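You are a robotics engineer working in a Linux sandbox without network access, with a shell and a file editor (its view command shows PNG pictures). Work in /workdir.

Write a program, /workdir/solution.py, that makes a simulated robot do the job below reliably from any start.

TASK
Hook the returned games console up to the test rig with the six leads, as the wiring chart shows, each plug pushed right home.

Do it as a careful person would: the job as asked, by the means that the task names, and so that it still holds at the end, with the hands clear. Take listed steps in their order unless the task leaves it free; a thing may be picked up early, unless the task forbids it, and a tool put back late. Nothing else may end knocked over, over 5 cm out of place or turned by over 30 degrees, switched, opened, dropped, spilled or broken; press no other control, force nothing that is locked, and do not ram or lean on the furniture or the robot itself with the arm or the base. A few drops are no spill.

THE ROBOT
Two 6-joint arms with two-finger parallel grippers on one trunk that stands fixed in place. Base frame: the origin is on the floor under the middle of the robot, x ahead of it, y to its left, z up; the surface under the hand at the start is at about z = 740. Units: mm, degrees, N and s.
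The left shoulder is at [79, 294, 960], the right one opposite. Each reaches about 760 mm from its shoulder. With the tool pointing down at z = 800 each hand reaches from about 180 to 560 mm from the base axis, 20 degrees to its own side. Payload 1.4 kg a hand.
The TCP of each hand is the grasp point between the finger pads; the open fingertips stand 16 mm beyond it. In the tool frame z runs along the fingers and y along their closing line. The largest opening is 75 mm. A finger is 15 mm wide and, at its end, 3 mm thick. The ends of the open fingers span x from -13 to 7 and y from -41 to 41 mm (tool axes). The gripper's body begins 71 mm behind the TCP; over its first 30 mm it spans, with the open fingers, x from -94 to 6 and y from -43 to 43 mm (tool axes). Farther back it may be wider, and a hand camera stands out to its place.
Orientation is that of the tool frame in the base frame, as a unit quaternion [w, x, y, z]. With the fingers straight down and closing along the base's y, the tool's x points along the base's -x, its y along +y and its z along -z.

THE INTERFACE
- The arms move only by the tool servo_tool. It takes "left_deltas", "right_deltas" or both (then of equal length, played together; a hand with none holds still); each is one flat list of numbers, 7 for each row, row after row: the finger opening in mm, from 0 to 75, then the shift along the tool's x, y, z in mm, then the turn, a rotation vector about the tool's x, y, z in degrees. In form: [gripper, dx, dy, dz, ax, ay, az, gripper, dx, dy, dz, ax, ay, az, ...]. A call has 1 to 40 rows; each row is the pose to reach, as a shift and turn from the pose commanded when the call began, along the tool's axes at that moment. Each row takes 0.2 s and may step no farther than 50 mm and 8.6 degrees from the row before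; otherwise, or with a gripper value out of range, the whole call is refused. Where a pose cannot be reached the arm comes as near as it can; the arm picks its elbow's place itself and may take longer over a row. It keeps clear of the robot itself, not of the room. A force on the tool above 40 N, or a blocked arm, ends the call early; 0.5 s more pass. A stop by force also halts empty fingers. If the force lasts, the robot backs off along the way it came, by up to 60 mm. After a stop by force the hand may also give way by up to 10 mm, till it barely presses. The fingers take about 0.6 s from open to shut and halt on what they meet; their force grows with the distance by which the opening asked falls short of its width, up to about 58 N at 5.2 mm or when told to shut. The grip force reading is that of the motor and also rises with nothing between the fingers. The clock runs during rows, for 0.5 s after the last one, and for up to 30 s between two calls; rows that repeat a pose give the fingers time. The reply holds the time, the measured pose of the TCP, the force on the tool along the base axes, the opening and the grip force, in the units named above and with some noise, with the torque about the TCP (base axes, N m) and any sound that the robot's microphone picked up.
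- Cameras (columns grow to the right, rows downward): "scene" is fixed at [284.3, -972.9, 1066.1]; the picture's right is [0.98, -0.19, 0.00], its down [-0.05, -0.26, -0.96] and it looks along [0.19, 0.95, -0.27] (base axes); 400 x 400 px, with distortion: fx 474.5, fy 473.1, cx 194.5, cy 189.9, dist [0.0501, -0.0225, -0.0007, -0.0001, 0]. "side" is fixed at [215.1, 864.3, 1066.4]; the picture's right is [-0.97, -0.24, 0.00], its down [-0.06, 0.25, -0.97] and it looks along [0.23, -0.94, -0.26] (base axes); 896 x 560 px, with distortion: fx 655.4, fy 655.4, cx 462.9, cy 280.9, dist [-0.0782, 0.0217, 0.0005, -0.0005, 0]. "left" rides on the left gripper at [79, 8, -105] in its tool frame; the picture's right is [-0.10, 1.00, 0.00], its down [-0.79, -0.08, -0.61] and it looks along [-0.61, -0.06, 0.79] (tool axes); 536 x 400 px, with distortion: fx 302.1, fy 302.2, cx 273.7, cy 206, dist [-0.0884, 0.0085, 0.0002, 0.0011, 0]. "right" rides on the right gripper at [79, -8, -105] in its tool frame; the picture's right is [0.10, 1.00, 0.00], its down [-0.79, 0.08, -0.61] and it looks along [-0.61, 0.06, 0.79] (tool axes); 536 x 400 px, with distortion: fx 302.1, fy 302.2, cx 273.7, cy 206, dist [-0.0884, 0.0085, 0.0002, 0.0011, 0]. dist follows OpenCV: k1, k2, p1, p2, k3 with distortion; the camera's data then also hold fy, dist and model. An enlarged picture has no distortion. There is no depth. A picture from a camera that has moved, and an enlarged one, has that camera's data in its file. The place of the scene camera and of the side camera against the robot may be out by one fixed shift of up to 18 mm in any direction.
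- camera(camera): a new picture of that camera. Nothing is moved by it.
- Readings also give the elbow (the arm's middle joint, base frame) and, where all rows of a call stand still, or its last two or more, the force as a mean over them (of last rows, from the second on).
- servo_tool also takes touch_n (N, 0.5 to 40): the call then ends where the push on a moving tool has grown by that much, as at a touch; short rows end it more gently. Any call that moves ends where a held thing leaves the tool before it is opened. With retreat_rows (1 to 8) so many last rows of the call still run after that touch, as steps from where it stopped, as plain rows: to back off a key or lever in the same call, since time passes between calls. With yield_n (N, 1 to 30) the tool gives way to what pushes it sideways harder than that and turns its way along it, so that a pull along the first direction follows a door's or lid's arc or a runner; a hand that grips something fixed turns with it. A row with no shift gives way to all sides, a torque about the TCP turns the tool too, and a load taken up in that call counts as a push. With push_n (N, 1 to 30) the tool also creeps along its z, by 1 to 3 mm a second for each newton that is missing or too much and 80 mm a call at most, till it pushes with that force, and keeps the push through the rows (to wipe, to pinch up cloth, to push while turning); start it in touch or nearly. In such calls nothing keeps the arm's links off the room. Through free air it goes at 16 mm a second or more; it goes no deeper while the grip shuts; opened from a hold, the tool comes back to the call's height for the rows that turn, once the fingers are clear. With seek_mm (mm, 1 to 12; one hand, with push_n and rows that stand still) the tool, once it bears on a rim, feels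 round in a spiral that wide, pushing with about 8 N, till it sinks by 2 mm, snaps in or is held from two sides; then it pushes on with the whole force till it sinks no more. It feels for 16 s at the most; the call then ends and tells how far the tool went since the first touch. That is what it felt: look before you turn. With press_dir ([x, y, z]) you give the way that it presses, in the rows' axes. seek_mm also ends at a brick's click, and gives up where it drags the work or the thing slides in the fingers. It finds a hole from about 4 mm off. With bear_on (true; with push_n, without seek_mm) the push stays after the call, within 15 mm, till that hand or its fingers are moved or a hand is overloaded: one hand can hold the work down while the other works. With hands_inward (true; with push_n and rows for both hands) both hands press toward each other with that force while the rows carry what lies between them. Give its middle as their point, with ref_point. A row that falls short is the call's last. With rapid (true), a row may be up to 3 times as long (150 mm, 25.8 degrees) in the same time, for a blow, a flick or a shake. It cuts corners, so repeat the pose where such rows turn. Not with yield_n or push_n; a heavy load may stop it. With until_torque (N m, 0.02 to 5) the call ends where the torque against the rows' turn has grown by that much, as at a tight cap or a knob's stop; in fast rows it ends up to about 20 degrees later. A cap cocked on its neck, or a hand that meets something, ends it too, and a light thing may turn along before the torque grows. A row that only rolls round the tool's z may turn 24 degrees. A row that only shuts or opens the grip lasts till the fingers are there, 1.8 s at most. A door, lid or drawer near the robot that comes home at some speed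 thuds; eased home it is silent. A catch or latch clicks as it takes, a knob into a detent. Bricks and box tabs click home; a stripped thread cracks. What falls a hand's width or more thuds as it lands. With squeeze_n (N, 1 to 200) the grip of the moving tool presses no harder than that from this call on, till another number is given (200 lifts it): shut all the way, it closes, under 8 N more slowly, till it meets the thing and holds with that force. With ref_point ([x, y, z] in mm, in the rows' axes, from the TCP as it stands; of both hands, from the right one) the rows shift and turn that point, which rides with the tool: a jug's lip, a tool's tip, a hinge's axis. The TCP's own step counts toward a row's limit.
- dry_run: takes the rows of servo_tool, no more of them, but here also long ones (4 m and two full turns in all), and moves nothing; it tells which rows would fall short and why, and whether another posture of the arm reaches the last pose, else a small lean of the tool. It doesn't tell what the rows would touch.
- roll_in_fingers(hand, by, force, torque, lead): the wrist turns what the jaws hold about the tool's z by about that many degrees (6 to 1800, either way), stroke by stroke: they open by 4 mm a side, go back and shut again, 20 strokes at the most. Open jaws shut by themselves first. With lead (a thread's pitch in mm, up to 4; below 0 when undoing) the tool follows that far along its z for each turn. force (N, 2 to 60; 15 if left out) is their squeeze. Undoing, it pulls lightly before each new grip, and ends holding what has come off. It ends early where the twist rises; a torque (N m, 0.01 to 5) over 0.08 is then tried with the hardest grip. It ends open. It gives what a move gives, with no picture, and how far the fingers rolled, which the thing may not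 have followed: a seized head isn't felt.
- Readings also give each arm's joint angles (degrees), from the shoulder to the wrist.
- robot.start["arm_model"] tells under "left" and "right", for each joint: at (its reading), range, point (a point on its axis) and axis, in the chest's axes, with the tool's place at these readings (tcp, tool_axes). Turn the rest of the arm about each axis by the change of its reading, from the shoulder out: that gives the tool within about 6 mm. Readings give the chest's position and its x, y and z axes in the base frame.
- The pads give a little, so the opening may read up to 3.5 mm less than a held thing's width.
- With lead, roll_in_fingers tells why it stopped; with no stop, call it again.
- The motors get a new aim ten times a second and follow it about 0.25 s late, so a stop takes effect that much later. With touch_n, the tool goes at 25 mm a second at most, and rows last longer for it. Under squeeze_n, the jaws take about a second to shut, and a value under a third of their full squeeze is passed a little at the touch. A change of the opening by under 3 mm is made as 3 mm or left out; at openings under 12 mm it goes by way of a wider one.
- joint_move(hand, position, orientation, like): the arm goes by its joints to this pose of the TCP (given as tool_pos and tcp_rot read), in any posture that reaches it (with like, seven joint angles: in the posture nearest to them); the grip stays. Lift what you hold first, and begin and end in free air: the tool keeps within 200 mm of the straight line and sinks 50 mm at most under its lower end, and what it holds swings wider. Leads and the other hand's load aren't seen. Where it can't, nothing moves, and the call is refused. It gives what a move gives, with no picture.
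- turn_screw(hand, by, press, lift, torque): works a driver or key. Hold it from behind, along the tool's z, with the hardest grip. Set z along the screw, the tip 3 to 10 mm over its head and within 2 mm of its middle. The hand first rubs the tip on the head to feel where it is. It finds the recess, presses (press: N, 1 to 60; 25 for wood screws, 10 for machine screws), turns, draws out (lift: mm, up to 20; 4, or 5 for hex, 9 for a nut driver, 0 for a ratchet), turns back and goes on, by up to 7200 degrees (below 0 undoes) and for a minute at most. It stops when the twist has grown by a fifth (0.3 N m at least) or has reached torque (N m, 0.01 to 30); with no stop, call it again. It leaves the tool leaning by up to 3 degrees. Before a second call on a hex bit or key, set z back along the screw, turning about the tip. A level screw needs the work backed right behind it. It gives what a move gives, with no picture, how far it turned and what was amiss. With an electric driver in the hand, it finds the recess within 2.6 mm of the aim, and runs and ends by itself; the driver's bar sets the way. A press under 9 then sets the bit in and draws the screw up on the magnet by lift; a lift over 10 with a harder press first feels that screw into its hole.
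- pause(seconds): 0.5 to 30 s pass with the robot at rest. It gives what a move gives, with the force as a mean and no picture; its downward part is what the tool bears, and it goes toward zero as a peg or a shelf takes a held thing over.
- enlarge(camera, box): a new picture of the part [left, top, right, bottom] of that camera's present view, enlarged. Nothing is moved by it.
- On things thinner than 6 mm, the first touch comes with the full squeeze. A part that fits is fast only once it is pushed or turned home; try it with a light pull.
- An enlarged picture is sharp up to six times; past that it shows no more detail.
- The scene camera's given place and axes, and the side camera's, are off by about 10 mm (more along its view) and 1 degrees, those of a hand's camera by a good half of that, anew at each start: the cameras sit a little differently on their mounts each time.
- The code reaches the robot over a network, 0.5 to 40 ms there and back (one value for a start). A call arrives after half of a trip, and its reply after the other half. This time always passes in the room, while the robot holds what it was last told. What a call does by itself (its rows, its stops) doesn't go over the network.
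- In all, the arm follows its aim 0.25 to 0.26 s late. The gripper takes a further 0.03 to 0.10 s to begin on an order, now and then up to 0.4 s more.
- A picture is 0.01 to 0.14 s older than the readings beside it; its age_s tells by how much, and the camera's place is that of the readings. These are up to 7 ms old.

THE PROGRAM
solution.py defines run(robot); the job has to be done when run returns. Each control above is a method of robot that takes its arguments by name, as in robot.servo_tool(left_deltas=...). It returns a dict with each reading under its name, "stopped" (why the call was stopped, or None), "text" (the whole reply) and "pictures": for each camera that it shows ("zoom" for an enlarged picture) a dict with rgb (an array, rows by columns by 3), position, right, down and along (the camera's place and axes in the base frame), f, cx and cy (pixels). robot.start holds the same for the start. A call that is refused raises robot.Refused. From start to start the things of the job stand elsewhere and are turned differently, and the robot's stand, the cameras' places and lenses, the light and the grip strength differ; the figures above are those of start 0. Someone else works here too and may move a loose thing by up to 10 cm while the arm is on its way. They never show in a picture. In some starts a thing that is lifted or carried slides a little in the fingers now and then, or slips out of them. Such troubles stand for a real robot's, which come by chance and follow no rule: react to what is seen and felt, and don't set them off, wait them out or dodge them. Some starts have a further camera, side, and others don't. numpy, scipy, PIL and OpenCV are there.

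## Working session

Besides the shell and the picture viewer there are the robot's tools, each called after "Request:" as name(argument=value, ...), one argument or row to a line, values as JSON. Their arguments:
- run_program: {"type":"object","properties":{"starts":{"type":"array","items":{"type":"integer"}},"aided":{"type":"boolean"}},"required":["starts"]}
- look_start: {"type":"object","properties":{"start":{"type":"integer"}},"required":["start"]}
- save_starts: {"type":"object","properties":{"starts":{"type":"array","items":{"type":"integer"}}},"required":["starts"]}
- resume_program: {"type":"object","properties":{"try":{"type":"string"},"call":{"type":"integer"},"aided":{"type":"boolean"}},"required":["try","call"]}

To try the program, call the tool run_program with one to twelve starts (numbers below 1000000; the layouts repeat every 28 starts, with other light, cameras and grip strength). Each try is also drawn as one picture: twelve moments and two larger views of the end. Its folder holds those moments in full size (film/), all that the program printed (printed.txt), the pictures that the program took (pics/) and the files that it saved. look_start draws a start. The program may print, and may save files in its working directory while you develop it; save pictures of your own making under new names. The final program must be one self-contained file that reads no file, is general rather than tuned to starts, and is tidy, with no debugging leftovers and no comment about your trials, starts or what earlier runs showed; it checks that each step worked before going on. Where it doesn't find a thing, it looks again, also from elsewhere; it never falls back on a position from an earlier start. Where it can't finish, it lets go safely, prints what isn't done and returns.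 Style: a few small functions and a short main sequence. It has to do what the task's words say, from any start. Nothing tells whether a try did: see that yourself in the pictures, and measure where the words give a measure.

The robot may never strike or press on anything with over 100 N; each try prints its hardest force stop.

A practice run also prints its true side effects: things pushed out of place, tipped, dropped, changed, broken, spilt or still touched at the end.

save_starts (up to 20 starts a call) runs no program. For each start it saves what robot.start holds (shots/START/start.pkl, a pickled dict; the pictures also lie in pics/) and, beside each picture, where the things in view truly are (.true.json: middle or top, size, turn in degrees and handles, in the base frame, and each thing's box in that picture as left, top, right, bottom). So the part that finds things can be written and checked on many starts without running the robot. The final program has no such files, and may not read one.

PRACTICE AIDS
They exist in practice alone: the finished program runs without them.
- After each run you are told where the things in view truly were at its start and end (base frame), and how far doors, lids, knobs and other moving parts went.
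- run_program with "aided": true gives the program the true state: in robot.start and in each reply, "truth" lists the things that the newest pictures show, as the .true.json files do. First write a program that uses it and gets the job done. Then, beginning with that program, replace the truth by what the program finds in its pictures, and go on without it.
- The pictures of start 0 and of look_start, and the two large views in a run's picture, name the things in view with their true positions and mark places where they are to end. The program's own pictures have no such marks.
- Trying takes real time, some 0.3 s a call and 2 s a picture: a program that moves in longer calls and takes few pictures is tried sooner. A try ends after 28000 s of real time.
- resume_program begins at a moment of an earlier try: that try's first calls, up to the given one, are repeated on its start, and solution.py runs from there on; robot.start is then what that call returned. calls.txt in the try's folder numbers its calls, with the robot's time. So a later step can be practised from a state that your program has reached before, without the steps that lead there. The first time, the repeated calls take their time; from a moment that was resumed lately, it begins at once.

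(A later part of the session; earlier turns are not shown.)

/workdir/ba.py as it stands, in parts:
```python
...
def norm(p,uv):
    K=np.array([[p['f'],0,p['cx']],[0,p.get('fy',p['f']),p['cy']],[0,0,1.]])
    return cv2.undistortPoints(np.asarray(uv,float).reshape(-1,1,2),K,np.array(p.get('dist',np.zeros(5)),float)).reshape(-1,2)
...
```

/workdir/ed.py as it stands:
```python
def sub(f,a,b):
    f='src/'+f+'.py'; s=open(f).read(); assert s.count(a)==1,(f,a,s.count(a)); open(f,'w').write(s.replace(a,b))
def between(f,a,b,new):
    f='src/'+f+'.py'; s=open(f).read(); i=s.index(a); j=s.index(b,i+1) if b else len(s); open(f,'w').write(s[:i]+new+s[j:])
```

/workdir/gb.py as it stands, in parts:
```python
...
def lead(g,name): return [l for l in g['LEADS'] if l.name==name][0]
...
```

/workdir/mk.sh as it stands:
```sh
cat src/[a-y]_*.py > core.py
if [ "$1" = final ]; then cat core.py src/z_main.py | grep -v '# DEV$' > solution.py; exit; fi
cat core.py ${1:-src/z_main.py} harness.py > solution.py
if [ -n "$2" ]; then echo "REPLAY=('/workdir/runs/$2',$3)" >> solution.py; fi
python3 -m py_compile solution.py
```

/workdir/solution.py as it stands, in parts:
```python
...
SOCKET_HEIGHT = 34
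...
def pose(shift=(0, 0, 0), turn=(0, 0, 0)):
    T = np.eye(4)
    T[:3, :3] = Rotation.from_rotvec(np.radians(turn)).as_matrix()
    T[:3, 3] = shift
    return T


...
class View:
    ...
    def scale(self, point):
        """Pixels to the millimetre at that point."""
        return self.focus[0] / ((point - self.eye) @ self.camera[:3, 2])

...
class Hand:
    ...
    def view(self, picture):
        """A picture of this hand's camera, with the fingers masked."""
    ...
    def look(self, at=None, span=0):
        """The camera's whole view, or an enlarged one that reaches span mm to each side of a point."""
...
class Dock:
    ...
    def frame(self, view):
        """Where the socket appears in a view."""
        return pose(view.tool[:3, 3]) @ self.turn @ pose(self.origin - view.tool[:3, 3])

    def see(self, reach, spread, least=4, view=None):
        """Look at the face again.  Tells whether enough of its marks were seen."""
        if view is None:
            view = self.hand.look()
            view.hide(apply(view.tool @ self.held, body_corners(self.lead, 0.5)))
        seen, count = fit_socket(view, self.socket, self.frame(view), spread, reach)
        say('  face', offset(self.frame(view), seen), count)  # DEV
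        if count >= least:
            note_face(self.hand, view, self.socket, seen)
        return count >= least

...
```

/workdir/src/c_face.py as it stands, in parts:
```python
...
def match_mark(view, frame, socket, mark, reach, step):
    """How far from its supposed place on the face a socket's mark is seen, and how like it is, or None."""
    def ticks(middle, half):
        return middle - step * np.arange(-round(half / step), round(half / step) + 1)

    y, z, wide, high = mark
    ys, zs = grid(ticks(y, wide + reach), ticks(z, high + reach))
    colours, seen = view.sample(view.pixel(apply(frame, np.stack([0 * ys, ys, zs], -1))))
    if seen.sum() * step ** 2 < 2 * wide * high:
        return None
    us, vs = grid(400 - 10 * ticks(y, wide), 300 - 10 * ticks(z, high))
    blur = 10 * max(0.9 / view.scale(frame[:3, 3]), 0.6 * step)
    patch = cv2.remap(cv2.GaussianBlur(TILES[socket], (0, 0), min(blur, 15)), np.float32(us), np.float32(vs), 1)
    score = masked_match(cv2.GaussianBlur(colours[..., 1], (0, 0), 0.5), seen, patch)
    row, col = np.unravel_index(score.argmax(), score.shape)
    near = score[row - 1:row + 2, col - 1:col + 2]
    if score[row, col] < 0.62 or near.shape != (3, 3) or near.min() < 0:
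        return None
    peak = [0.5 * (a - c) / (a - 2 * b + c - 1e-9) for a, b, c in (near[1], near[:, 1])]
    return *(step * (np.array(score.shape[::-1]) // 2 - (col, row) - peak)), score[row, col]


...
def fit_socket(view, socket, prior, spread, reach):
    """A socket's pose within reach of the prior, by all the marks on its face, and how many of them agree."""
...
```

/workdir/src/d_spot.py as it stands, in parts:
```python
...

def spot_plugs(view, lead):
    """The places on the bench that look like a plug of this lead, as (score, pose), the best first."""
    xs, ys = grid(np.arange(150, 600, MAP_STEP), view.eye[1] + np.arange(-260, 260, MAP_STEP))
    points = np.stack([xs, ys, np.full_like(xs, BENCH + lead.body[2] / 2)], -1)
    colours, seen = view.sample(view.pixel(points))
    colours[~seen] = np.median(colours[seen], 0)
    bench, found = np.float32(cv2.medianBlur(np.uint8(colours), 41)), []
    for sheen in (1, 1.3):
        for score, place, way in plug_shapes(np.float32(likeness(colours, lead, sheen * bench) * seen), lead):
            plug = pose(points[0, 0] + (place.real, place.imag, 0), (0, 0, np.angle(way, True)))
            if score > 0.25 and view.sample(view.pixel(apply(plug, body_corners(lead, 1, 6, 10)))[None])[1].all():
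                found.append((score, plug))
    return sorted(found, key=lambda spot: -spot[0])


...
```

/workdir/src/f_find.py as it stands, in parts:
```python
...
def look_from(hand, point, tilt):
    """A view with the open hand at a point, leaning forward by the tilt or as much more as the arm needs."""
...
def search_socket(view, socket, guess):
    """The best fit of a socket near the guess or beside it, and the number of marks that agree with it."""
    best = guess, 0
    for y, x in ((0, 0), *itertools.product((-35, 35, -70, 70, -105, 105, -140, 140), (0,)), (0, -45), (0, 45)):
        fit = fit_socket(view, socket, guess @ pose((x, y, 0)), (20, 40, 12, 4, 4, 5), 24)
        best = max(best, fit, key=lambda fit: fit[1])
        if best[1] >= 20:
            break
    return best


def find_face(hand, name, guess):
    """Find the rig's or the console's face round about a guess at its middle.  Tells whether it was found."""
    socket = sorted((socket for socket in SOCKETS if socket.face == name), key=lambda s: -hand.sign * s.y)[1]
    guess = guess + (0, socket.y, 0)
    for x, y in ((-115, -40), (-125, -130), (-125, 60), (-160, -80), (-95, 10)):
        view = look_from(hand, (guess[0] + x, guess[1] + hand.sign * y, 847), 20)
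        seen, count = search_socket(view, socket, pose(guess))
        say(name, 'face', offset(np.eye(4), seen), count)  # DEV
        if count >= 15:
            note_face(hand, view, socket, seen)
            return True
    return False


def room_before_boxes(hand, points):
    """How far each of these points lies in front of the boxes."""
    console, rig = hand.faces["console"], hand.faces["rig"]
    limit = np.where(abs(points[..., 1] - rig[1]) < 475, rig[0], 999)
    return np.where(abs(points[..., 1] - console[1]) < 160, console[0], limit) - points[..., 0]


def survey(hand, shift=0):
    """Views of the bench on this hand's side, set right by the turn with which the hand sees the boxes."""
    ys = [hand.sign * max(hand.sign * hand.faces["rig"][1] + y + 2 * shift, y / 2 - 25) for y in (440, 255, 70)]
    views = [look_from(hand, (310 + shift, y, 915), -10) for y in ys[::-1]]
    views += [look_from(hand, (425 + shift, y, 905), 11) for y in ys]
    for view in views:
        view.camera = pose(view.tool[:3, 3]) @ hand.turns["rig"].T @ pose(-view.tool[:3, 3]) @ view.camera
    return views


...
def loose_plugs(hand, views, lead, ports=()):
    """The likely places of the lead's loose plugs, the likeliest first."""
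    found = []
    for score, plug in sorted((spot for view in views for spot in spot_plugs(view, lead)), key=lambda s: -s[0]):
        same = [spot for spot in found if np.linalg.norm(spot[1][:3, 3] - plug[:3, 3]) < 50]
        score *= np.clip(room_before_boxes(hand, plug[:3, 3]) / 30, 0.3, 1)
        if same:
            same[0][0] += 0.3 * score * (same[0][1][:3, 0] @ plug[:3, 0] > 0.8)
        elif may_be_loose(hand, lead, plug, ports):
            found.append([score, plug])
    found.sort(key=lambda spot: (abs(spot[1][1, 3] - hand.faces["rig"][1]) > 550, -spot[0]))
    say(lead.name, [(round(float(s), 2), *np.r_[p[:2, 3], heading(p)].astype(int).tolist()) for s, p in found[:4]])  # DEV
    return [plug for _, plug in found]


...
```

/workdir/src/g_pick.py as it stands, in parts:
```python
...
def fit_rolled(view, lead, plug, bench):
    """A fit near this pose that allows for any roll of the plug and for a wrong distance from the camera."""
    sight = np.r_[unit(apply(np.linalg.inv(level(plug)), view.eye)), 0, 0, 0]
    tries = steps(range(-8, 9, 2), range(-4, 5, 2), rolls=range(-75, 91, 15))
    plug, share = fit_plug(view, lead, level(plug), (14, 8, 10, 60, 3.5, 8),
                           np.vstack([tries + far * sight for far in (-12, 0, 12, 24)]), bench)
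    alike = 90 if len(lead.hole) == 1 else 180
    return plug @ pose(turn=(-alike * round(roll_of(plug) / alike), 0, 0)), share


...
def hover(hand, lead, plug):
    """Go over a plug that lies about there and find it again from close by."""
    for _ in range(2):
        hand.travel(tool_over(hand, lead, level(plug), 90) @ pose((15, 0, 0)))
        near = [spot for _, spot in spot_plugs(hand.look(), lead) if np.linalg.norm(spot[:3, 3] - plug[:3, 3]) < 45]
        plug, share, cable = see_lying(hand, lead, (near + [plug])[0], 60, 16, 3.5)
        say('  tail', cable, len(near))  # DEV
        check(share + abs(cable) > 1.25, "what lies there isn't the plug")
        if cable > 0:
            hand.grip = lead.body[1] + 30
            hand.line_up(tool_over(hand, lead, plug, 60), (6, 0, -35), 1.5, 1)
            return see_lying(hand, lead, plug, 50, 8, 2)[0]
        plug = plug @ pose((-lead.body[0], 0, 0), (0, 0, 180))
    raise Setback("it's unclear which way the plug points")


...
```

```bash
cd /workdir && cat > tmp/e.py <<'E'
from ed import *
sub('src/c_face.py','blur = 10 * max(0.9 / view.scale(frame[:3, 3]), 0.6 * step)','blur = 10 * max(1.2 / view.scale(frame[:3, 3]) ** 1.3, 0.6 * step)')
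sub('src/f_find.py','''    for y, x in ((0, 0), *itertools.product((-35, 35, -70, 70, -105, 105, -140, 140), (0,)), (0, -45), (0, 45)):
        fit = fit_socket(view, socket, guess @ pose((x, y, 0)), (20, 40, 12, 4, 4, 5), 24)
''','''    for z, y in itertools.product((0, 25, -25), (0, -35, 35, -70, 70, -105, 105, -140, 140)):
        fit = fit_socket(view, socket, guess @ pose((0, y, z)), (20, 40, 20, 4, 4, 5), 24)
''')
sub('src/f_find.py','''    for x, y in ((-115, -40), (-125, -130), (-125, 60), (-160, -80), (-95, 10)):
''','''    for x, y, least in ((-115, -40, 15), (-95, 10, 14), (-125, -130, 13), (-125, 60, 13), (-160, -80, 12), (-95, -60, 10)):
''')
sub('src/f_find.py','if count >= 15:','if count >= least:')
sub('src/f_find.py','''    views = [look_from(hand, (310 + shift, y, 915), -10) for y in ys[::-1]]
    views += [look_from(hand, (425 + shift, y, 905), 11) for y in ys]
''','''    views = [look_from(hand, (x + shift, y, z), tilt)
             for x, z, tilt, way in ((310, 915, -10, 1), (368, 910, 0, -1), (425, 905, 11, 1)) for y in ys[::way]]
''')
sub('src/f_find.py','''def room_before_boxes(''','''def bench_height(hand):
    """The height of the bench as this hand's motors would read it."""
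    return hand.faces["rig"][2] - SOCKET_HEIGHT


def room_before_boxes(''')
sub('src/f_find.py','''    for score, plug in sorted((spot for view in views for spot in spot_plugs(view, lead)), key=lambda s: -s[0]):
''','''    spots = [spot for view in views for spot in spot_plugs(view, lead, bench_height(hand))]
    for score, plug in sorted(spots, key=lambda spot: -spot[0]):
''')
sub('src/d_spot.py','def spot_plugs(view, lead):','def spot_plugs(view, lead, height):')
sub('src/d_spot.py','The places on the bench that look','The places on a bench of that height that look')
sub('src/d_spot.py','BENCH + lead.body[2] / 2','height + lead.body[2] / 2')
sub('src/g_pick.py','''        near = [spot for _, spot in spot_plugs(hand.look(), lead) if np.linalg.norm(spot[:3, 3] - plug[:3, 3]) < 45]
''','''        near = [spot for _, spot in spot_plugs(hand.look(), lead, bench_height(hand))
                if np.linalg.norm(spot[:3, 3] - plug[:3, 3]) < 45]
''')
sub('src/g_pick.py','for far in (-12, 0, 12, 24)]','for far in range(-24, 37, 12)]')
E
python3 tmp/e.py && sh mk.sh && python3 lint.py && echo "BUDGET=76" >> solution.py
```

```text
Traceback (most recent call last):
  File "/workdir/tmp/e.py", line 2, in <module>
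    sub('src/c_face.py','blur = 10 * max(0.9 / view.scale(frame[:3, 3]), 0.6 * step)','blur = 10 * max(1.2 / view.scale(frame[:3, 3]) ** 1.3, 0.6 * step)')
    ~~~^^^^^^^^^^^^^^^^^^^^^^^^^^^^^^^^^^^^^^^^^^^^^^^^^^^^^^^^^^^^^^^^^^^^^^^^^^^^^^^^^^^^^^^^^^^^^^^^^^^^^^^^^^^^^^^^^^^^^^^^^^^^^^^^^^^^^^^^^^^^^^^^^^^^
  File "/workdir/ed.py", line 2, in sub
    f='src/'+f+'.py'; s=open(f).read(); assert s.count(a)==1,(f,a,s.count(a)); open(f,'w').write(s.replace(a,b))
                        ~~~~^^^
FileNotFoundError: [Errno 2] No such file or directory: 'src/src/c_face.py.py'
```

Request:
run_program(
  starts=[29,32,33,40,41,45,46,50,54,55,63,65],
  aided=true,
)

```text
start 29: the program ran to its end; ended at 1176 s after 889 calls; force stops 0; side effects: none; picture: runs/037_start29/film.png
truly, at the start (base frame, mm): black lead middle [390.0, 245.0, 742.0]; black plug middle [398.0, 453.0, 746.0], turned -3.0 degrees; black plug middle [380.0, 36.0, 746.0], turned -180.0 degrees; red lead middle [493.0, 202.0, 742.0]; red plug middle [499.0, 409.0, 746.0], turned -2.0 degrees; red plug middle [487.0, -5.0, 746.0], turned 178.0 degrees; green lead middle [392.0, 175.0, 744.0]; green plug middle [358.0, 339.0, 746.0], turned 10.0 degrees; green plug middle [429.0, 11.0, 746.0], turned -168.0 degrees; white lead middle [352.0, -210.0, 742.0]; white plug middle [345.0, -47.0, 745.0], turned 3.0 degrees; white plug middle [359.0, -374.0, 745.0], turned -177.0 degrees; blue lead middle [483.0, -342.0, 742.0]; blue plug middle [471.0, -134.0, 745.0], turned 3.0 degrees; blue plug middle [494.0, -550.0, 745.0], turned -177.0 degrees; yellow lead middle [395.0, -248.0, 742.0]
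truly, at the end (base frame, mm): black lead middle [440.0, 220.0, 762.0]; black plug middle [518.0, 367.0, 773.0], turned -90.0 degrees; black plug middle [520.0, 73.0, 774.0], turned -91.0 degrees; red lead middle [423.0, 143.0, 754.0]; red plug middle [517.0, 262.0, 774.0], turned -90.0 degrees; red plug middle [519.0, 27.0, 773.0], turned -91.0 degrees; green lead middle [449.0, 85.0, 764.0]; green plug middle [523.0, 187.0, 774.0], turned -90.0 degrees; green plug middle [524.0, -20.0, 774.0], turned -91.0 degrees; white lead middle [443.0, -163.0, 761.0]; white plug middle [520.0, -67.0, 774.0], turned -87.0 degrees; white plug middle [518.0, -255.0, 774.0], turned -90.0 degrees; blue lead middle [426.0, -233.0, 754.0]; blue plug middle [520.0, -112.0, 774.0], turned -90.0 degrees; blue plug middle [518.0, -355.0, 774.0], turned -91.0 degrees; yellow lead middle [441.0, -307.0, 763.0]
[835 1106s] seated 12
[889 1176s] seated 12

start 32: the program ran to its end; ended at 1674 s after 1218 calls; force stops 7, the hardest at 45 N; side effects: none; picture: runs/037_start32/film.png
truly, at the start (base frame, mm): black lead middle [349.0, 18.0, 742.0]; black plug middle [385.0, 223.0, 746.0], turned -10.0 degrees; black plug middle [312.0, -188.0, 746.0], turned 170.0 degrees; red lead middle [485.0, 141.0, 742.0]; red plug middle [491.0, 348.0, 746.0], turned -2.0 degrees; red plug middle [478.0, -67.0, 746.0], turned 178.0 degrees; green lead middle [406.0, 120.0, 743.0]; green plug middle [425.0, 287.0, 746.0], turned -7.0 degrees; green plug middle [386.0, -47.0, 746.0], turned 173.0 degrees; white lead middle [378.0, -389.0, 742.0]; white plug middle [378.0, -225.0, 745.0], turned 0.0 degrees; white plug middle [379.0, -552.0, 745.0], turned -180.0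 degrees; blue lead middle [483.0, -430.0, 742.0]; blue plug middle [473.0, -221.0, 745.0], turned 3.0 degrees; blue plug middle [494.0, -638.0, 745.0], turned -177.0 degrees; yellow lead middle [323.0, -297.0, 744.0]
truly, at the end (base frame, mm): black lead middle [439.0, 122.0, 761.0]; black plug middle [518.0, 267.0, 774.0], turned -89.0 degrees; black plug middle [520.0, -24.0, 774.0], turned -89.0 degrees; red lead middle [422.0, 46.0, 753.0]; red plug middle [517.0, 162.0, 774.0], turned -90.0 degrees; red plug middle [517.0, -71.0, 773.0], turned -88.0 degrees; green lead middle [448.0, -13.0, 761.0]; green plug middle [523.0, 87.0, 774.0], turned -90.0 degrees; green plug middle [523.0, -116.0, 774.0], turned -91.0 degrees; white lead middle [443.0, -259.0, 761.0]; white plug middle [517.0, -162.0, 774.0], turned -89.0 degrees; white plug middle [518.0, -354.0, 774.0], turned -92.0 degrees; blue lead middle [425.0, -332.0, 754.0]; blue plug middle [517.0, -208.0, 773.0], turned -89.0 degrees; blue plug middle [518.0, -455.0, 774.0], turned -91.0 degrees; yellow lead middle [441.0, -406.0, 762.0]
[1170 1615s] seated 12
[1218 1674s] seated 12

start 33: the program ran to its end; ended at 1298 s after 995 calls; force stops 0; side effects: none; picture: runs/037_start33/film.png
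truly, at the start (base frame, mm): black lead middle [384.0, 27.0, 742.0]; black plug middle [409.0, 234.0, 746.0], turned -7.0 degrees; black plug middle [356.0, -180.0, 746.0], turned 171.0 degrees; red lead middle [484.0, 124.0, 742.0]; red plug middle [490.0, 331.0, 746.0], turned -2.0 degrees; red plug middle [478.0, -84.0, 746.0], turned 178.0 degrees; green lead middle [445.0, 102.0, 743.0]; green plug middle [445.0, 270.0, 746.0], turned 0.0 degrees; green plug middle [445.0, -66.0, 746.0], turned -180.0 degrees; white lead middle [314.0, -279.0, 742.0]; white plug middle [276.0, -120.0, 745.0], turned 14.0 degrees; white plug middle [353.0, -438.0, 745.0], turned -166.0 degrees; blue lead middle [406.0, -293.0, 745.0]; blue plug middle [350.0, -93.0, 746.0], turned 14.0 degrees; blue plug middle [471.0, -490.0, 745.0], turned -163.0 degrees; yellow lead middle [405.0, -388.0, 742.0]
truly, at the end (base frame, mm): black lead middle [440.0, 121.0, 761.0]; black plug middle [518.0, 267.0, 774.0], turned -89.0 degrees; black plug middle [520.0, -29.0, 774.0], turned -91.0 degrees; red lead middle [424.0, 41.0, 753.0]; red plug middle [517.0, 162.0, 773.0], turned -90.0 degrees; red plug middle [519.0, -75.0, 773.0], turned -90.0 degrees; green lead middle [451.0, -18.0, 762.0]; green plug middle [523.0, 87.0, 774.0], turned -89.0 degrees; green plug middle [524.0, -121.0, 774.0], turned -90.0 degrees; white lead middle [455.0, -282.0, 768.0]; white plug middle [520.0, -169.0, 774.0], turned -86.0 degrees; white plug middle [518.0, -354.0, 775.0], turned -91.0 degrees; blue lead middle [427.0, -325.0, 757.0]; blue plug middle [519.0, -214.0, 775.0], turned -89.0 degrees; blue plug middle [519.0, -455.0, 774.0], turned -90.0 degrees; yellow lead middle [441.0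, -415.0, 757.0]
[947 1240s] seated 12
[995 1298s] seated 12

start 40: the program ran to its end; ended at 2263 s after 1602 calls; force stops 3, the hardest at 47 N; side effects: none; picture: runs/037_start40/film.png
truly, at the start (base frame, mm): black lead middle [329.0, 128.0, 742.0]; black plug middle [346.0, 336.0, 746.0], turned -5.0 degrees; black plug middle [312.0, -80.0, 746.0], turned 175.0 degrees; red lead middle [490.0, 205.0, 742.0]; red plug middle [483.0, 413.0, 746.0], turned 2.0 degrees; red plug middle [496.0, -2.0, 746.0], turned -178.0 degrees; green lead middle [433.0, 246.0, 743.0]; green plug middle [428.0, 414.0, 746.0], turned 2.0 degrees; green plug middle [438.0, 78.0, 746.0], turned -178.0 degrees; white lead middle [401.0, -238.0, 742.0]; white plug middle [363.0, -79.0, 745.0], turned 14.0 degrees; white plug middle [440.0, -396.0, 745.0], turned -166.0 degrees; blue lead middle [480.0, -315.0, 742.0]; blue plug middle [465.0, -107.0, 745.0], turned 4.0 degrees; blue plug middle [494.0, -523.0, 745.0], turned -176.0 degrees; yellow lead middle [334.0, -220.0, 742.0]
truly, at the end (base frame, mm): black lead middle [441.0, 218.0, 762.0]; black plug middle [518.0, 367.0, 773.0], turned -88.0 degrees; black plug middle [520.0, 68.0, 774.0], turned -90.0 degrees; red lead middle [424.0, 142.0, 754.0]; red plug middle [517.0, 262.0, 774.0], turned -90.0 degrees; red plug middle [519.0, 22.0, 773.0], turned -90.0 degrees; green lead middle [450.0, 83.0, 762.0]; green plug middle [523.0, 187.0, 774.0], turned -90.0 degrees; green plug middle [524.0, -24.0, 774.0], turned -90.0 degrees; white lead middle [442.0, -166.0, 760.0]; white plug middle [519.0, -71.0, 773.0], turned -86.0 degrees; white plug middle [518.0, -255.0, 774.0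], turned -91.0 degrees; blue lead middle [425.0, -235.0, 754.0]; blue plug middle [520.0, -115.0, 774.0], turned -92.0 degrees; blue plug middle [519.0, -355.0, 774.0], turned -90.0 degrees; yellow lead middle [439.0, -310.0, 762.0]
[1439 2046s] seated 11
[1546 2192s] seated 12
[1602 2263s] seated 12

start 41: the program ran to its end; ended at 2064 s after 1472 calls; force stops 0; side effects: none; picture: runs/037_start41/film.png
truly, at the start (base frame, mm): black lead middle [341.0, 207.0, 742.0]; black plug middle [399.0, 407.0, 746.0], turned -16.0 degrees; black plug middle [281.0, 7.0, 746.0], turned 162.0 degrees; red lead middle [480.0, 252.0, 742.0]; red plug middle [480.0, 460.0, 746.0], turned 0.0 degrees; red plug middle [480.0, 45.0, 746.0], turned -180.0 degrees; green lead middle [445.0, 252.0, 743.0]; green plug middle [445.0, 420.0, 746.0], turned 0.0 degrees; green plug middle [445.0, 84.0, 746.0], turned -180.0 degrees; white lead middle [323.0, -162.0, 744.0]; white plug middle [312.0, 1.0, 746.0], turned 5.0 degrees; white plug middle [321.0, -326.0, 745.0], turned 177.0 degrees; blue lead middle [466.0, -239.0, 742.0]; blue plug middle [444.0, -32.0, 745.0], turned 6.0 degrees; blue plug middle [487.0, -447.0, 745.0], turned -174.0 degrees; yellow lead middle [292.0, -128.0, 742.0]
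truly, at the end (base frame, mm): black lead middle [442.0, 269.0, 763.0]; black plug middle [518.0, 417.0, 774.0], turned -89.0 degrees; black plug middle [520.0, 118.0, 774.0], turned -91.0 degrees; red lead middle [424.0, 192.0, 754.0]; red plug middle [517.0, 312.0, 774.0], turned -90.0 degrees; red plug middle [519.0, 71.0, 773.0], turned -90.0 degrees; green lead middle [451.0, 132.0, 762.0]; green plug middle [523.0, 237.0, 774.0], turned -90.0 degrees; green plug middle [524.0, 25.0, 774.0], turned -90.0 degrees; white lead middle [451.0, -127.0, 767.0]; white plug middle [519.0, -22.0, 775.0], turned -86.0 degrees; white plug middle [518.0, -205.0, 774.0], turned -91.0 degrees; blue lead middle [424.0, -187.0, 754.0]; blue plug middle [519.0, -68.0, 773.0], turned -87.0 degrees; blue plug middle [518.0, -305.0, 773.0], turned -90.0 degrees; yellow lead middle [445.0, -245.0, 763.0]
REFUSED joint_move it found no way there; nothing moved
REFUSED joint_move it found no way there; nothing moved
[940 1287s] seated 11
[1198 1687s] seated 11
[1420 1999s] seated 12
[1472 2064s] seated 12

start 45: the program ran to its end; ended at 2228 s after 1557 calls; force stops 0; side effects: none; picture: runs/037_start45/film.png
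truly, at the start (base frame, mm): black lead middle [380.0, 52.0, 742.0]; black plug middle [409.0, 259.0, 746.0], turned -8.0 degrees; black plug middle [349.0, -154.0, 746.0], turned 171.0 degrees; red lead middle [496.0, 138.0, 742.0]; red plug middle [490.0, 346.0, 746.0], turned 2.0 degrees; red plug middle [502.0, -69.0, 746.0], turned -178.0 degrees; green lead middle [367.0, 96.0, 743.0]; green plug middle [370.0, 264.0, 746.0], turned 0.0 degrees; green plug middle [360.0, -72.0, 749.0], turned 178.0 degrees; white lead middle [444.0, -370.0, 742.0]; white plug middle [446.0, -206.0, 745.0], turned -1.0 degrees; white plug middle [443.0, -533.0, 745.0], turned 179.0 degrees; blue lead middle [495.0, -382.0, 742.0]; blue plug middle [505.0, -174.0, 745.0], turned -3.0 degrees; blue plug middle [484.0, -590.0, 745.0], turned 177.0 degrees; yellow lead middle [420.0, -315.0, 742.0]
truly, at the end (base frame, mm): black lead middle [439.0, 119.0, 760.0]; black plug middle [518.0, 266.0, 774.0], turned -88.0 degrees; black plug middle [520.0, -28.0, 774.0], turned -90.0 degrees; red lead middle [423.0, 41.0, 753.0]; red plug middle [517.0, 162.0, 773.0], turned -89.0 degrees; red plug middle [519.0, -74.0, 773.0], turned -90.0 degrees; green lead middle [467.0, -6.0, 788.0]; green plug middle [523.0, 87.0, 774.0], turned 90.0 degrees; green plug middle [524.0, -120.0, 774.0], turned 89.0 degrees; white lead middle [443.0, -263.0, 761.0]; white plug middle [520.0, -167.0, 774.0], turned -87.0 degrees; white plug middle [518.0, -355.0, 774.0], turned -91.0 degrees; blue lead middle [425.0, -335.0, 754.0]; blue plug middle [519.0, -213.0, 773.0], turned -89.0 degrees; blue plug middle [518.0, -455.0, 774.0], turned -91.0 degrees; yellow lead middle [440.0, -409.0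, 762.0]
[1393 2005s] seated 11
[1513 2173s] seated 12
[1557 2228s] seated 12

start 46: the program ran to its end; ended at 1450 s after 1083 calls; force stops 0; side effects: none; picture: runs/037_start46/film.png
truly, at the start (base frame, mm): black lead middle [345.0, 314.0, 743.0]; black plug middle [339.0, 522.0, 746.0], turned 1.0 degrees; black plug middle [381.0, 109.0, 747.0], turned -160.0 degrees; red lead middle [373.0, 237.0, 742.0]; red plug middle [376.0, 444.0, 746.0], turned -1.0 degrees; red plug middle [369.0, 30.0, 746.0], turned -179.0 degrees; green lead middle [453.0, 348.0, 743.0]; green plug middle [460.0, 516.0, 746.0], turned -2.0 degrees; green plug middle [446.0, 180.0, 746.0], turned 178.0 degrees; white lead middle [325.0, -76.0, 742.0]; white plug middle [317.0, 87.0, 745.0], turned 3.0 degrees; white plug middle [334.0, -239.0, 745.0], turned -177.0 degrees; blue lead middle [477.0, -182.0, 742.0]; blue plug middle [470.0, 27.0, 745.0], turned 2.0 degrees; blue plug middle [483.0, -390.0, 745.0], turned -178.0 degrees; yellow lead middle [430.0, -160.0, 742.0]
truly, at the end (base frame, mm): black lead middle [443.0, 311.0, 758.0]; black plug middle [519.0, 467.0, 774.0], turned -89.0 degrees; black plug middle [520.0, 163.0, 774.0], turned -92.0 degrees; red lead middle [437.0, 244.0, 755.0]; red plug middle [517.0, 362.0, 774.0], turned -90.0 degrees; red plug middle [519.0, 116.0, 773.0], turned -88.0 degrees; green lead middle [453.0, 180.0, 760.0]; green plug middle [523.0, 287.0, 774.0], turned -90.0 degrees; green plug middle [524.0, 71.0, 774.0], turned -91.0 degrees; white lead middle [441.0, -69.0, 764.0]; white plug middle [520.0, 24.0, 774.0], turned -87.0 degrees; white plug middle [518.0, -155.0, 774.0], turned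 -89.0 degrees; blue lead middle [429.0, -126.0, 754.0]; blue plug middle [519.0, -21.0, 773.0], turned -91.0 degrees; blue plug middle [518.0, -255.0, 774.0], turned -90.0 degrees; yellow lead middle [437.0, -214.0, 758.0]
[1028 1382s] seated 12
[1083 1450s] seated 12

start 50: the program ran to its end; ended at 1282 s after 938 calls; force stops 0; side effects: none; picture: runs/037_start50/film.png
truly, at the start (base frame, mm): black lead middle [395.0, 128.0, 742.0]; black plug middle [412.0, 336.0, 746.0], turned -5.0 degrees; black plug middle [377.0, -80.0, 746.0], turned 175.0 degrees; red lead middle [426.0, -11.0, 743.0]; red plug middle [487.0, 188.0, 746.0], turned -17.0 degrees; red plug middle [369.0, -210.0, 746.0], turned 164.0 degrees; green lead middle [468.0, 58.0, 743.0]; green plug middle [439.0, 223.0, 746.0], turned 9.0 degrees; green plug middle [496.0, -108.0, 746.0], turned -170.0 degrees; white lead middle [442.0, -368.0, 742.0]; white plug middle [445.0, -204.0, 745.0], turned -1.0 degrees; white plug middle [439.0, -531.0, 745.0], turned 179.0 degrees; blue lead middle [480.0, -388.0, 742.0]; blue plug middle [480.0, -180.0, 745.0], turned 0.0 degrees; blue plug middle [480.0, -596.0, 745.0], turned -180.0 degrees; yellow lead middle [392.0, -321.0, 742.0]
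truly, at the end (base frame, mm): black lead middle [444.0, 116.0, 758.0]; black plug middle [519.0, 267.0, 773.0], turned -90.0 degrees; black plug middle [520.0, -34.0, 774.0], turned -91.0 degrees; red lead middle [439.0, 27.0, 757.0]; red plug middle [517.0, 162.0, 774.0], turned -91.0 degrees; red plug middle [518.0, -81.0, 774.0], turned -89.0 degrees; green lead middle [453.0, -18.0, 758.0]; green plug middle [523.0, 87.0, 774.0], turned -89.0 degrees; green plug middle [524.0, -126.0, 774.0], turned -91.0 degrees; white lead middle [442.0, -268.0, 759.0]; white plug middle [519.0, -174.0, 773.0], turned -88.0 degrees; white plug middle [518.0, -355.0, 774.0], turned -90.0 degrees; blue lead middle [424.0, -334.0, 755.0]; blue plug middle [520.0, -219.0, 774.0], turned -88.0 degrees; blue plug middle [518.0, -455.0, 774.0], turned -90.0 degrees; yellow lead middle [439.0, -413.0, 761.0]
[890 1223s] seated 12
[938 1282s] seated 12

start 54: the program ran to its end; ended at 1386 s after 1043 calls; force stops 0; side effects: none; picture: runs/037_start54/film.png
truly, at the start (base frame, mm): black lead middle [306.0, 84.0, 742.0]; black plug middle [327.0, 291.0, 746.0], turned -6.0 degrees; black plug middle [286.0, -124.0, 746.0], turned 174.0 degrees; red lead middle [480.0, 152.0, 742.0]; red plug middle [480.0, 360.0, 746.0], turned 0.0 degrees; red plug middle [480.0, -55.0, 746.0], turned -180.0 degrees; green lead middle [439.0, 173.0, 743.0]; green plug middle [445.0, 341.0, 746.0], turned -2.0 degrees; green plug middle [432.0, 5.0, 746.0], turned 178.0 degrees; white lead middle [388.0, -311.0, 742.0]; white plug middle [340.0, -154.0, 745.0], turned 13.0 degrees; white plug middle [434.0, -468.0, 745.0], turned -168.0 degrees; blue lead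 middle [472.0, -363.0, 742.0]; blue plug middle [474.0, -154.0, 745.0], turned 0.0 degrees; blue plug middle [471.0, -571.0, 745.0], turned 180.0 degrees; yellow lead middle [366.0, -346.0, 744.0]
truly, at the end (base frame, mm): black lead middle [436.0, 174.0, 760.0]; black plug middle [518.0, 317.0, 773.0], turned -89.0 degrees; black plug middle [515.0, 27.0, 774.0], turned -90.0 degrees; red lead middle [421.0, 93.0, 755.0]; red plug middle [517.0, 212.0, 774.0], turned -90.0 degrees; red plug middle [515.0, -19.0, 774.0], turned -89.0 degrees; green lead middle [451.0, 29.0, 763.0]; green plug middle [523.0, 137.0, 774.0], turned -90.0 degrees; green plug middle [521.0, -65.0, 774.0], turned -89.0 degrees; white lead middle [478.0, -213.0, 767.0]; white plug middle [516.0, -112.0, 773.0], turned -86.0 degrees; white plug middle [518.0, -304.0, 773.0], turned -93.0 degrees; blue lead middle [426.0, -280.0, 757.0]; blue plug middle [518.0, -157.0, 775.0], turned -87.0 degrees; blue plug middle [519.0, -405.0, 774.0], turned -90.0 degrees; yellow lead middle [448.0, -361.0, 759.0]
[994 1324s] seated 12
[1043 1386s] seated 12

start 55: the program ran to its end; ended at 1489 s after 1100 calls; force stops 0; side effects: none; picture: runs/037_start55/film.png
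truly, at the start (base frame, mm): black lead middle [302.0, 130.0, 742.0]; black plug middle [311.0, 338.0, 746.0], turned -2.0 degrees; black plug middle [294.0, -79.0, 746.0], turned 179.0 degrees; red lead middle [494.0, 233.0, 742.0]; red plug middle [495.0, 441.0, 746.0], turned 0.0 degrees; red plug middle [493.0, 26.0, 746.0], turned 180.0 degrees; green lead middle [363.0, 131.0, 743.0]; green plug middle [379.0, 299.0, 746.0], turned -5.0 degrees; green plug middle [348.0, -36.0, 746.0], turned 175.0 degrees; white lead middle [445.0, -288.0, 742.0]; white plug middle [445.0, -125.0, 745.0], turned 0.0 degrees; white plug middle [445.0, -451.0, 745.0], turned 180.0 degrees; blue lead middle [494.0, -329.0, 742.0]; blue plug middle [490.0, -120.0, 745.0], turned 1.0 degrees; blue plug middle [498.0, -537.0, 745.0], turned -179.0 degrees; yellow lead middle [339.0, -189.0, 742.0]
truly, at the end (base frame, mm): black lead middle [440.0, 222.0, 762.0]; black plug middle [518.0, 367.0, 774.0], turned -89.0 degrees; black plug middle [520.0, 72.0, 774.0], turned -91.0 degrees; red lead middle [423.0, 145.0, 754.0]; red plug middle [517.0, 262.0, 774.0], turned -90.0 degrees; red plug middle [519.0, 26.0, 773.0], turned -90.0 degrees; green lead middle [449.0, 84.0, 762.0]; green plug middle [523.0, 187.0, 774.0], turned -90.0 degrees; green plug middle [524.0, -20.0, 774.0], turned -90.0 degrees; white lead middle [444.0, -163.0, 761.0]; white plug middle [520.0, -67.0, 774.0], turned -88.0 degrees; white plug middle [518.0, -255.0, 774.0], turned -90.0 degrees; blue lead middle [425.0, -235.0, 754.0]; blue plug middle [520.0, -112.0, 774.0], turned -89.0 degrees; blue plug middle [518.0, -355.0, 774.0], turned -90.0 degrees; yellow lead middle [442.0, -308.0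, 763.0]
[1056 1436s] seated 12
[1100 1489s] seated 12

start 63: the program ran to its end; ended at 1099 s after 856 calls; force stops 1, the hardest at 40 N; side effects: none; picture: runs/037_start63/film.png
truly, at the start (base frame, mm): black lead middle [393.0, 290.0, 743.0]; black plug middle [441.0, 493.0, 746.0], turned -13.0 degrees; black plug middle [342.0, 88.0, 747.0], turned 165.0 degrees; red lead middle [366.0, 189.0, 742.0]; red plug middle [362.0, 397.0, 746.0], turned 1.0 degrees; red plug middle [371.0, -18.0, 746.0], turned 180.0 degrees; green lead middle [446.0, 227.0, 743.0]; green plug middle [461.0, 395.0, 746.0], turned -5.0 degrees; green plug middle [431.0, 60.0, 746.0], turned 175.0 degrees; white lead middle [344.0, -181.0, 742.0]; white plug middle [316.0, -20.0, 745.0], turned 10.0 degrees; white plug middle [372.0, -342.0, 745.0], turned -170.0 degrees; blue lead middle [458.0, -240.0, 743.0]; blue plug middle [445.0, -33.0, 745.0], turned 6.0 degrees; blue plug middle [424.0, -440.0, 745.0], turned 157.0 degrees; yellow lead middle [468.0, -327.0, 742.0]
truly, at the end (base frame, mm): black lead middle [437.0, 276.0, 755.0]; black plug middle [518.0, 417.0, 773.0], turned -90.0 degrees; black plug middle [520.0, 134.0, 774.0], turned -91.0 degrees; red lead middle [420.0, 197.0, 755.0]; red plug middle [517.0, 312.0, 774.0], turned -90.0 degrees; red plug middle [519.0, 89.0, 773.0], turned -92.0 degrees; green lead middle [447.0, 142.0, 758.0]; green plug middle [523.0, 237.0, 774.0], turned -90.0 degrees; green plug middle [524.0, 42.0, 774.0], turned -90.0 degrees; white lead middle [446.0, -105.0, 764.0]; white plug middle [520.0, -5.0, 774.0], turned -88.0 degrees; white plug middle [518.0, -205.0, 773.0], turned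 -90.0 degrees; blue lead middle [430.0, -173.0, 755.0]; blue plug middle [520.0, -50.0, 774.0], turned -89.0 degrees; blue plug middle [518.0, -305.0, 774.0], turned -90.0 degrees; yellow lead middle [450.0, -251.0, 755.0]
[812 1041s] seated 12
[856 1099s] seated 12

start 65: the program ran to its end; ended at 1450 s after 1052 calls; force stops 0; side effects: none; picture: runs/037_start65/film.png
truly, at the start (base frame, mm): black lead middle [349.0, 215.0, 742.0]; black plug middle [400.0, 417.0, 746.0], turned -16.0 degrees; black plug middle [305.0, 11.0, 746.0], turned 167.0 degrees; red lead middle [507.0, 195.0, 742.0]; red plug middle [506.0, 403.0, 746.0], turned 0.0 degrees; red plug middle [507.0, -12.0, 746.0], turned -180.0 degrees; green lead middle [366.0, 176.0, 744.0]; green plug middle [335.0, 341.0, 747.0], turned 18.0 degrees; green plug middle [373.0, 9.0, 746.0], turned -178.0 degrees; white lead middle [351.0, -226.0, 742.0]; white plug middle [354.0, -63.0, 745.0], turned -1.0 degrees; white plug middle [348.0, -390.0, 745.0], turned 179.0 degrees; blue lead middle [403.0, -286.0, 744.0]; blue plug middle [453.0, -86.0, 745.0], turned -20.0 degrees; blue plug middle [357.0, -488.0, 745.0], turned 165.0 degrees; yellow lead middle [404.0, -283.0, 743.0]
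truly, at the end (base frame, mm): black lead middle [439.0, 219.0, 761.0]; black plug middle [518.0, 367.0, 773.0], turned -89.0 degrees; black plug middle [520.0, 72.0, 774.0], turned -91.0 degrees; red lead middle [424.0, 141.0, 754.0]; red plug middle [517.0, 262.0, 774.0], turned -90.0 degrees; red plug middle [519.0, 26.0, 773.0], turned -90.0 degrees; green lead middle [449.0, 84.0, 763.0]; green plug middle [523.0, 187.0, 774.0], turned -90.0 degrees; green plug middle [524.0, -20.0, 774.0], turned -90.0 degrees; white lead middle [443.0, -163.0, 763.0]; white plug middle [519.0, -67.0, 774.0], turned -88.0 degrees; white plug middle [518.0, -255.0, 774.0], turned -90.0 degrees; blue lead middle [425.0, -232.0, 755.0]; blue plug middle [520.0, -113.0, 774.0], turned -89.0 degrees; blue plug middle [518.0, -355.0, 774.0], turned -90.0 degrees; yellow lead middle [444.0, -307.0, 755.0]
[1008 1395s] seated 12
[1052 1450s] seated 12
```

```bash
cd /workdir && ls && wc -l src/* && cat tmp/e.py && cat ed.py mk.sh
```

```text
__pycache__
a5.py
ba.py
ba2.py
base.py
core.py
dbg.py
ds.py
ds2.py
ds3.py
ds4.py
ds5.py
dv.py
e1.py
e10.py
e11.py
e12.py
e13.py
e14.py
e14b.py
e15.py
e16.py
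e2.py
e3.py
e4.py
e5.py
e6.py
e7.py
e8.py
e8_base.py
e9.py
ed.py
ev.sh
gb.py
grab
grab.py
harness.py
lg.py
lg.sh
lint.py
lv.sh
mk.sh
mkt.sh
mkx.sh
mont.py
o1.py
o2.py
o3.py
ov.py
pics
pv.py
rp.py
runs
sh.py
shots
sm.py
sol029.py
sol034.py
solution.py
src
src_old1
src_old2
src_old3
src_old4
src_old5
src_old6
src_old7
start0
sv.py
t1.py
t10.py
t11.py
t12.py
t13.py
t14.py
t15.py
t16.py
t17.py
t18.py
t19.py
t2.py
t20.py
t21.py
t22.py
t23.py
t24.py
t25.py
t26.py
t27.py
t28.py
t29.py
t3.py
t30.py
t31.py
t32.py
t33.py
t34.py
t35.py
t36.py
t37.py
t38.py
t39.py
t3a.py
t4.py
t40.py
t41.py
t42.py
t43.py
t44.py
t45.py
t46.py
t47.py
t48.py
t49.py
t5.py
t50.py
t51.py
t52.py
t53.py
t54.py
t55.py
t56.py
t57.py
t58.py
t59.py
t6.py
t60.py
t61.py
t62.py
t63.py
t64.py
t7.py
t8.py
t9.py
tmp
tr.py
vw.py
x1.py
x_common.py
   91 src/a_head.py
   56 src/b_view.py
   97 src/c_face.py
  116 src/d_plug.py
   50 src/d_spot.py
  200 src/e_hand.py
  101 src/f_find.py
  192 src/g_pick.py
  227 src/h_dock.py
  189 src/z_main.py
 1319 total
from ed import *
sub('src/c_face.py','blur = 10 * max(0.9 / view.scale(frame[:3, 3]), 0.6 * step)','blur = 10 * max(1.2 / view.scale(frame[:3, 3]) ** 1.3, 0.6 * step)')
sub('src/f_find.py','''    for y, x in ((0, 0), *itertools.product((-35, 35, -70, 70, -105, 105, -140, 140), (0,)), (0, -45), (0, 45)):
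        fit = fit_socket(view, socket, guess @ pose((x, y, 0)), (20, 40, 12, 4, 4, 5), 24)
''','''    for z, y in itertools.product((0, 25, -25), (0, -35, 35, -70, 70, -105, 105, -140, 140)):
        fit = fit_socket(view, socket, guess @ pose((0, y, z)), (20, 40, 20, 4, 4, 5), 24)
''')
sub('src/f_find.py','''    for x, y in ((-115, -40), (-125, -130), (-125, 60), (-160, -80), (-95, 10)):
''','''    for x, y, least in ((-115, -40, 15), (-95, 10, 14), (-125, -130, 13), (-125, 60, 13), (-160, -80, 12), (-95, -60, 10)):
''')
sub('src/f_find.py','if count >= 15:','if count >= least:')
sub('src/f_find.py','''    views = [look_from(hand, (310 + shift, y, 915), -10) for y in ys[::-1]]
    views += [look_from(hand, (425 + shift, y, 905), 11) for y in ys]
''','''    views = [look_from(hand, (x + shift, y, z), tilt)
             for x, z, tilt, way in ((310, 915, -10, 1), (368, 910, 0, -1), (425, 905, 11, 1)) for y in ys[::way]]
''')
sub('src/f_find.py','''def room_before_boxes(''','''def bench_height(hand):
    """The height of the bench as this hand's motors would read it."""
    return hand.faces["rig"][2] - SOCKET_HEIGHT


def room_before_boxes(''')
sub('src/f_find.py','''    for score, plug in sorted((spot for view in views for spot in spot_plugs(view, lead)), key=lambda s: -s[0]):
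''','''    spots = [spot for view in views for spot in spot_plugs(view, lead, bench_height(hand))]
    for score, plug in sorted(spots, key=lambda spot: -spot[0]):
''')
sub('src/d_spot.py','def spot_plugs(view, lead):','def spot_plugs(view, lead, height):')
sub('src/d_spot.py','The places on the bench that look','The places on a bench of that height that look')
sub('src/d_spot.py','BENCH + lead.body[2] / 2','height + lead.body[2] / 2')
sub('src/g_pick.py','''        near = [spot for _, spot in spot_plugs(hand.look(), lead) if np.linalg.norm(spot[:3, 3] - plug[:3, 3]) < 45]
''','''        near = [spot for _, spot in spot_plugs(hand.look(), lead, bench_height(hand))
                if np.linalg.norm(spot[:3, 3] - plug[:3, 3]) < 45]
''')
sub('src/g_pick.py','for far in (-12, 0, 12, 24)]','for far in range(-24, 37, 12)]')
def sub(f,a,b):
    f='src/'+f+'.py'; s=open(f).read(); assert s.count(a)==1,(f,a,s.count(a)); open(f,'w').write(s.replace(a,b))
def between(f,a,b,new):
    f='src/'+f+'.py'; s=open(f).read(); i=s.index(a); j=s.index(b,i+1) if b else len(s); open(f,'w').write(s[:i]+new+s[j:])
cat src/[a-y]_*.py > core.py
if [ "$1" = final ]; then cat core.py src/z_main.py | grep -v '# DEV$' > solution.py; exit; fi
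cat core.py ${1:-src/z_main.py} harness.py > solution.py
if [ -n "$2" ]; then echo "REPLAY=('/workdir/runs/$2',$3)" >> solution.py; fi
python3 -m py_compile solution.py
```

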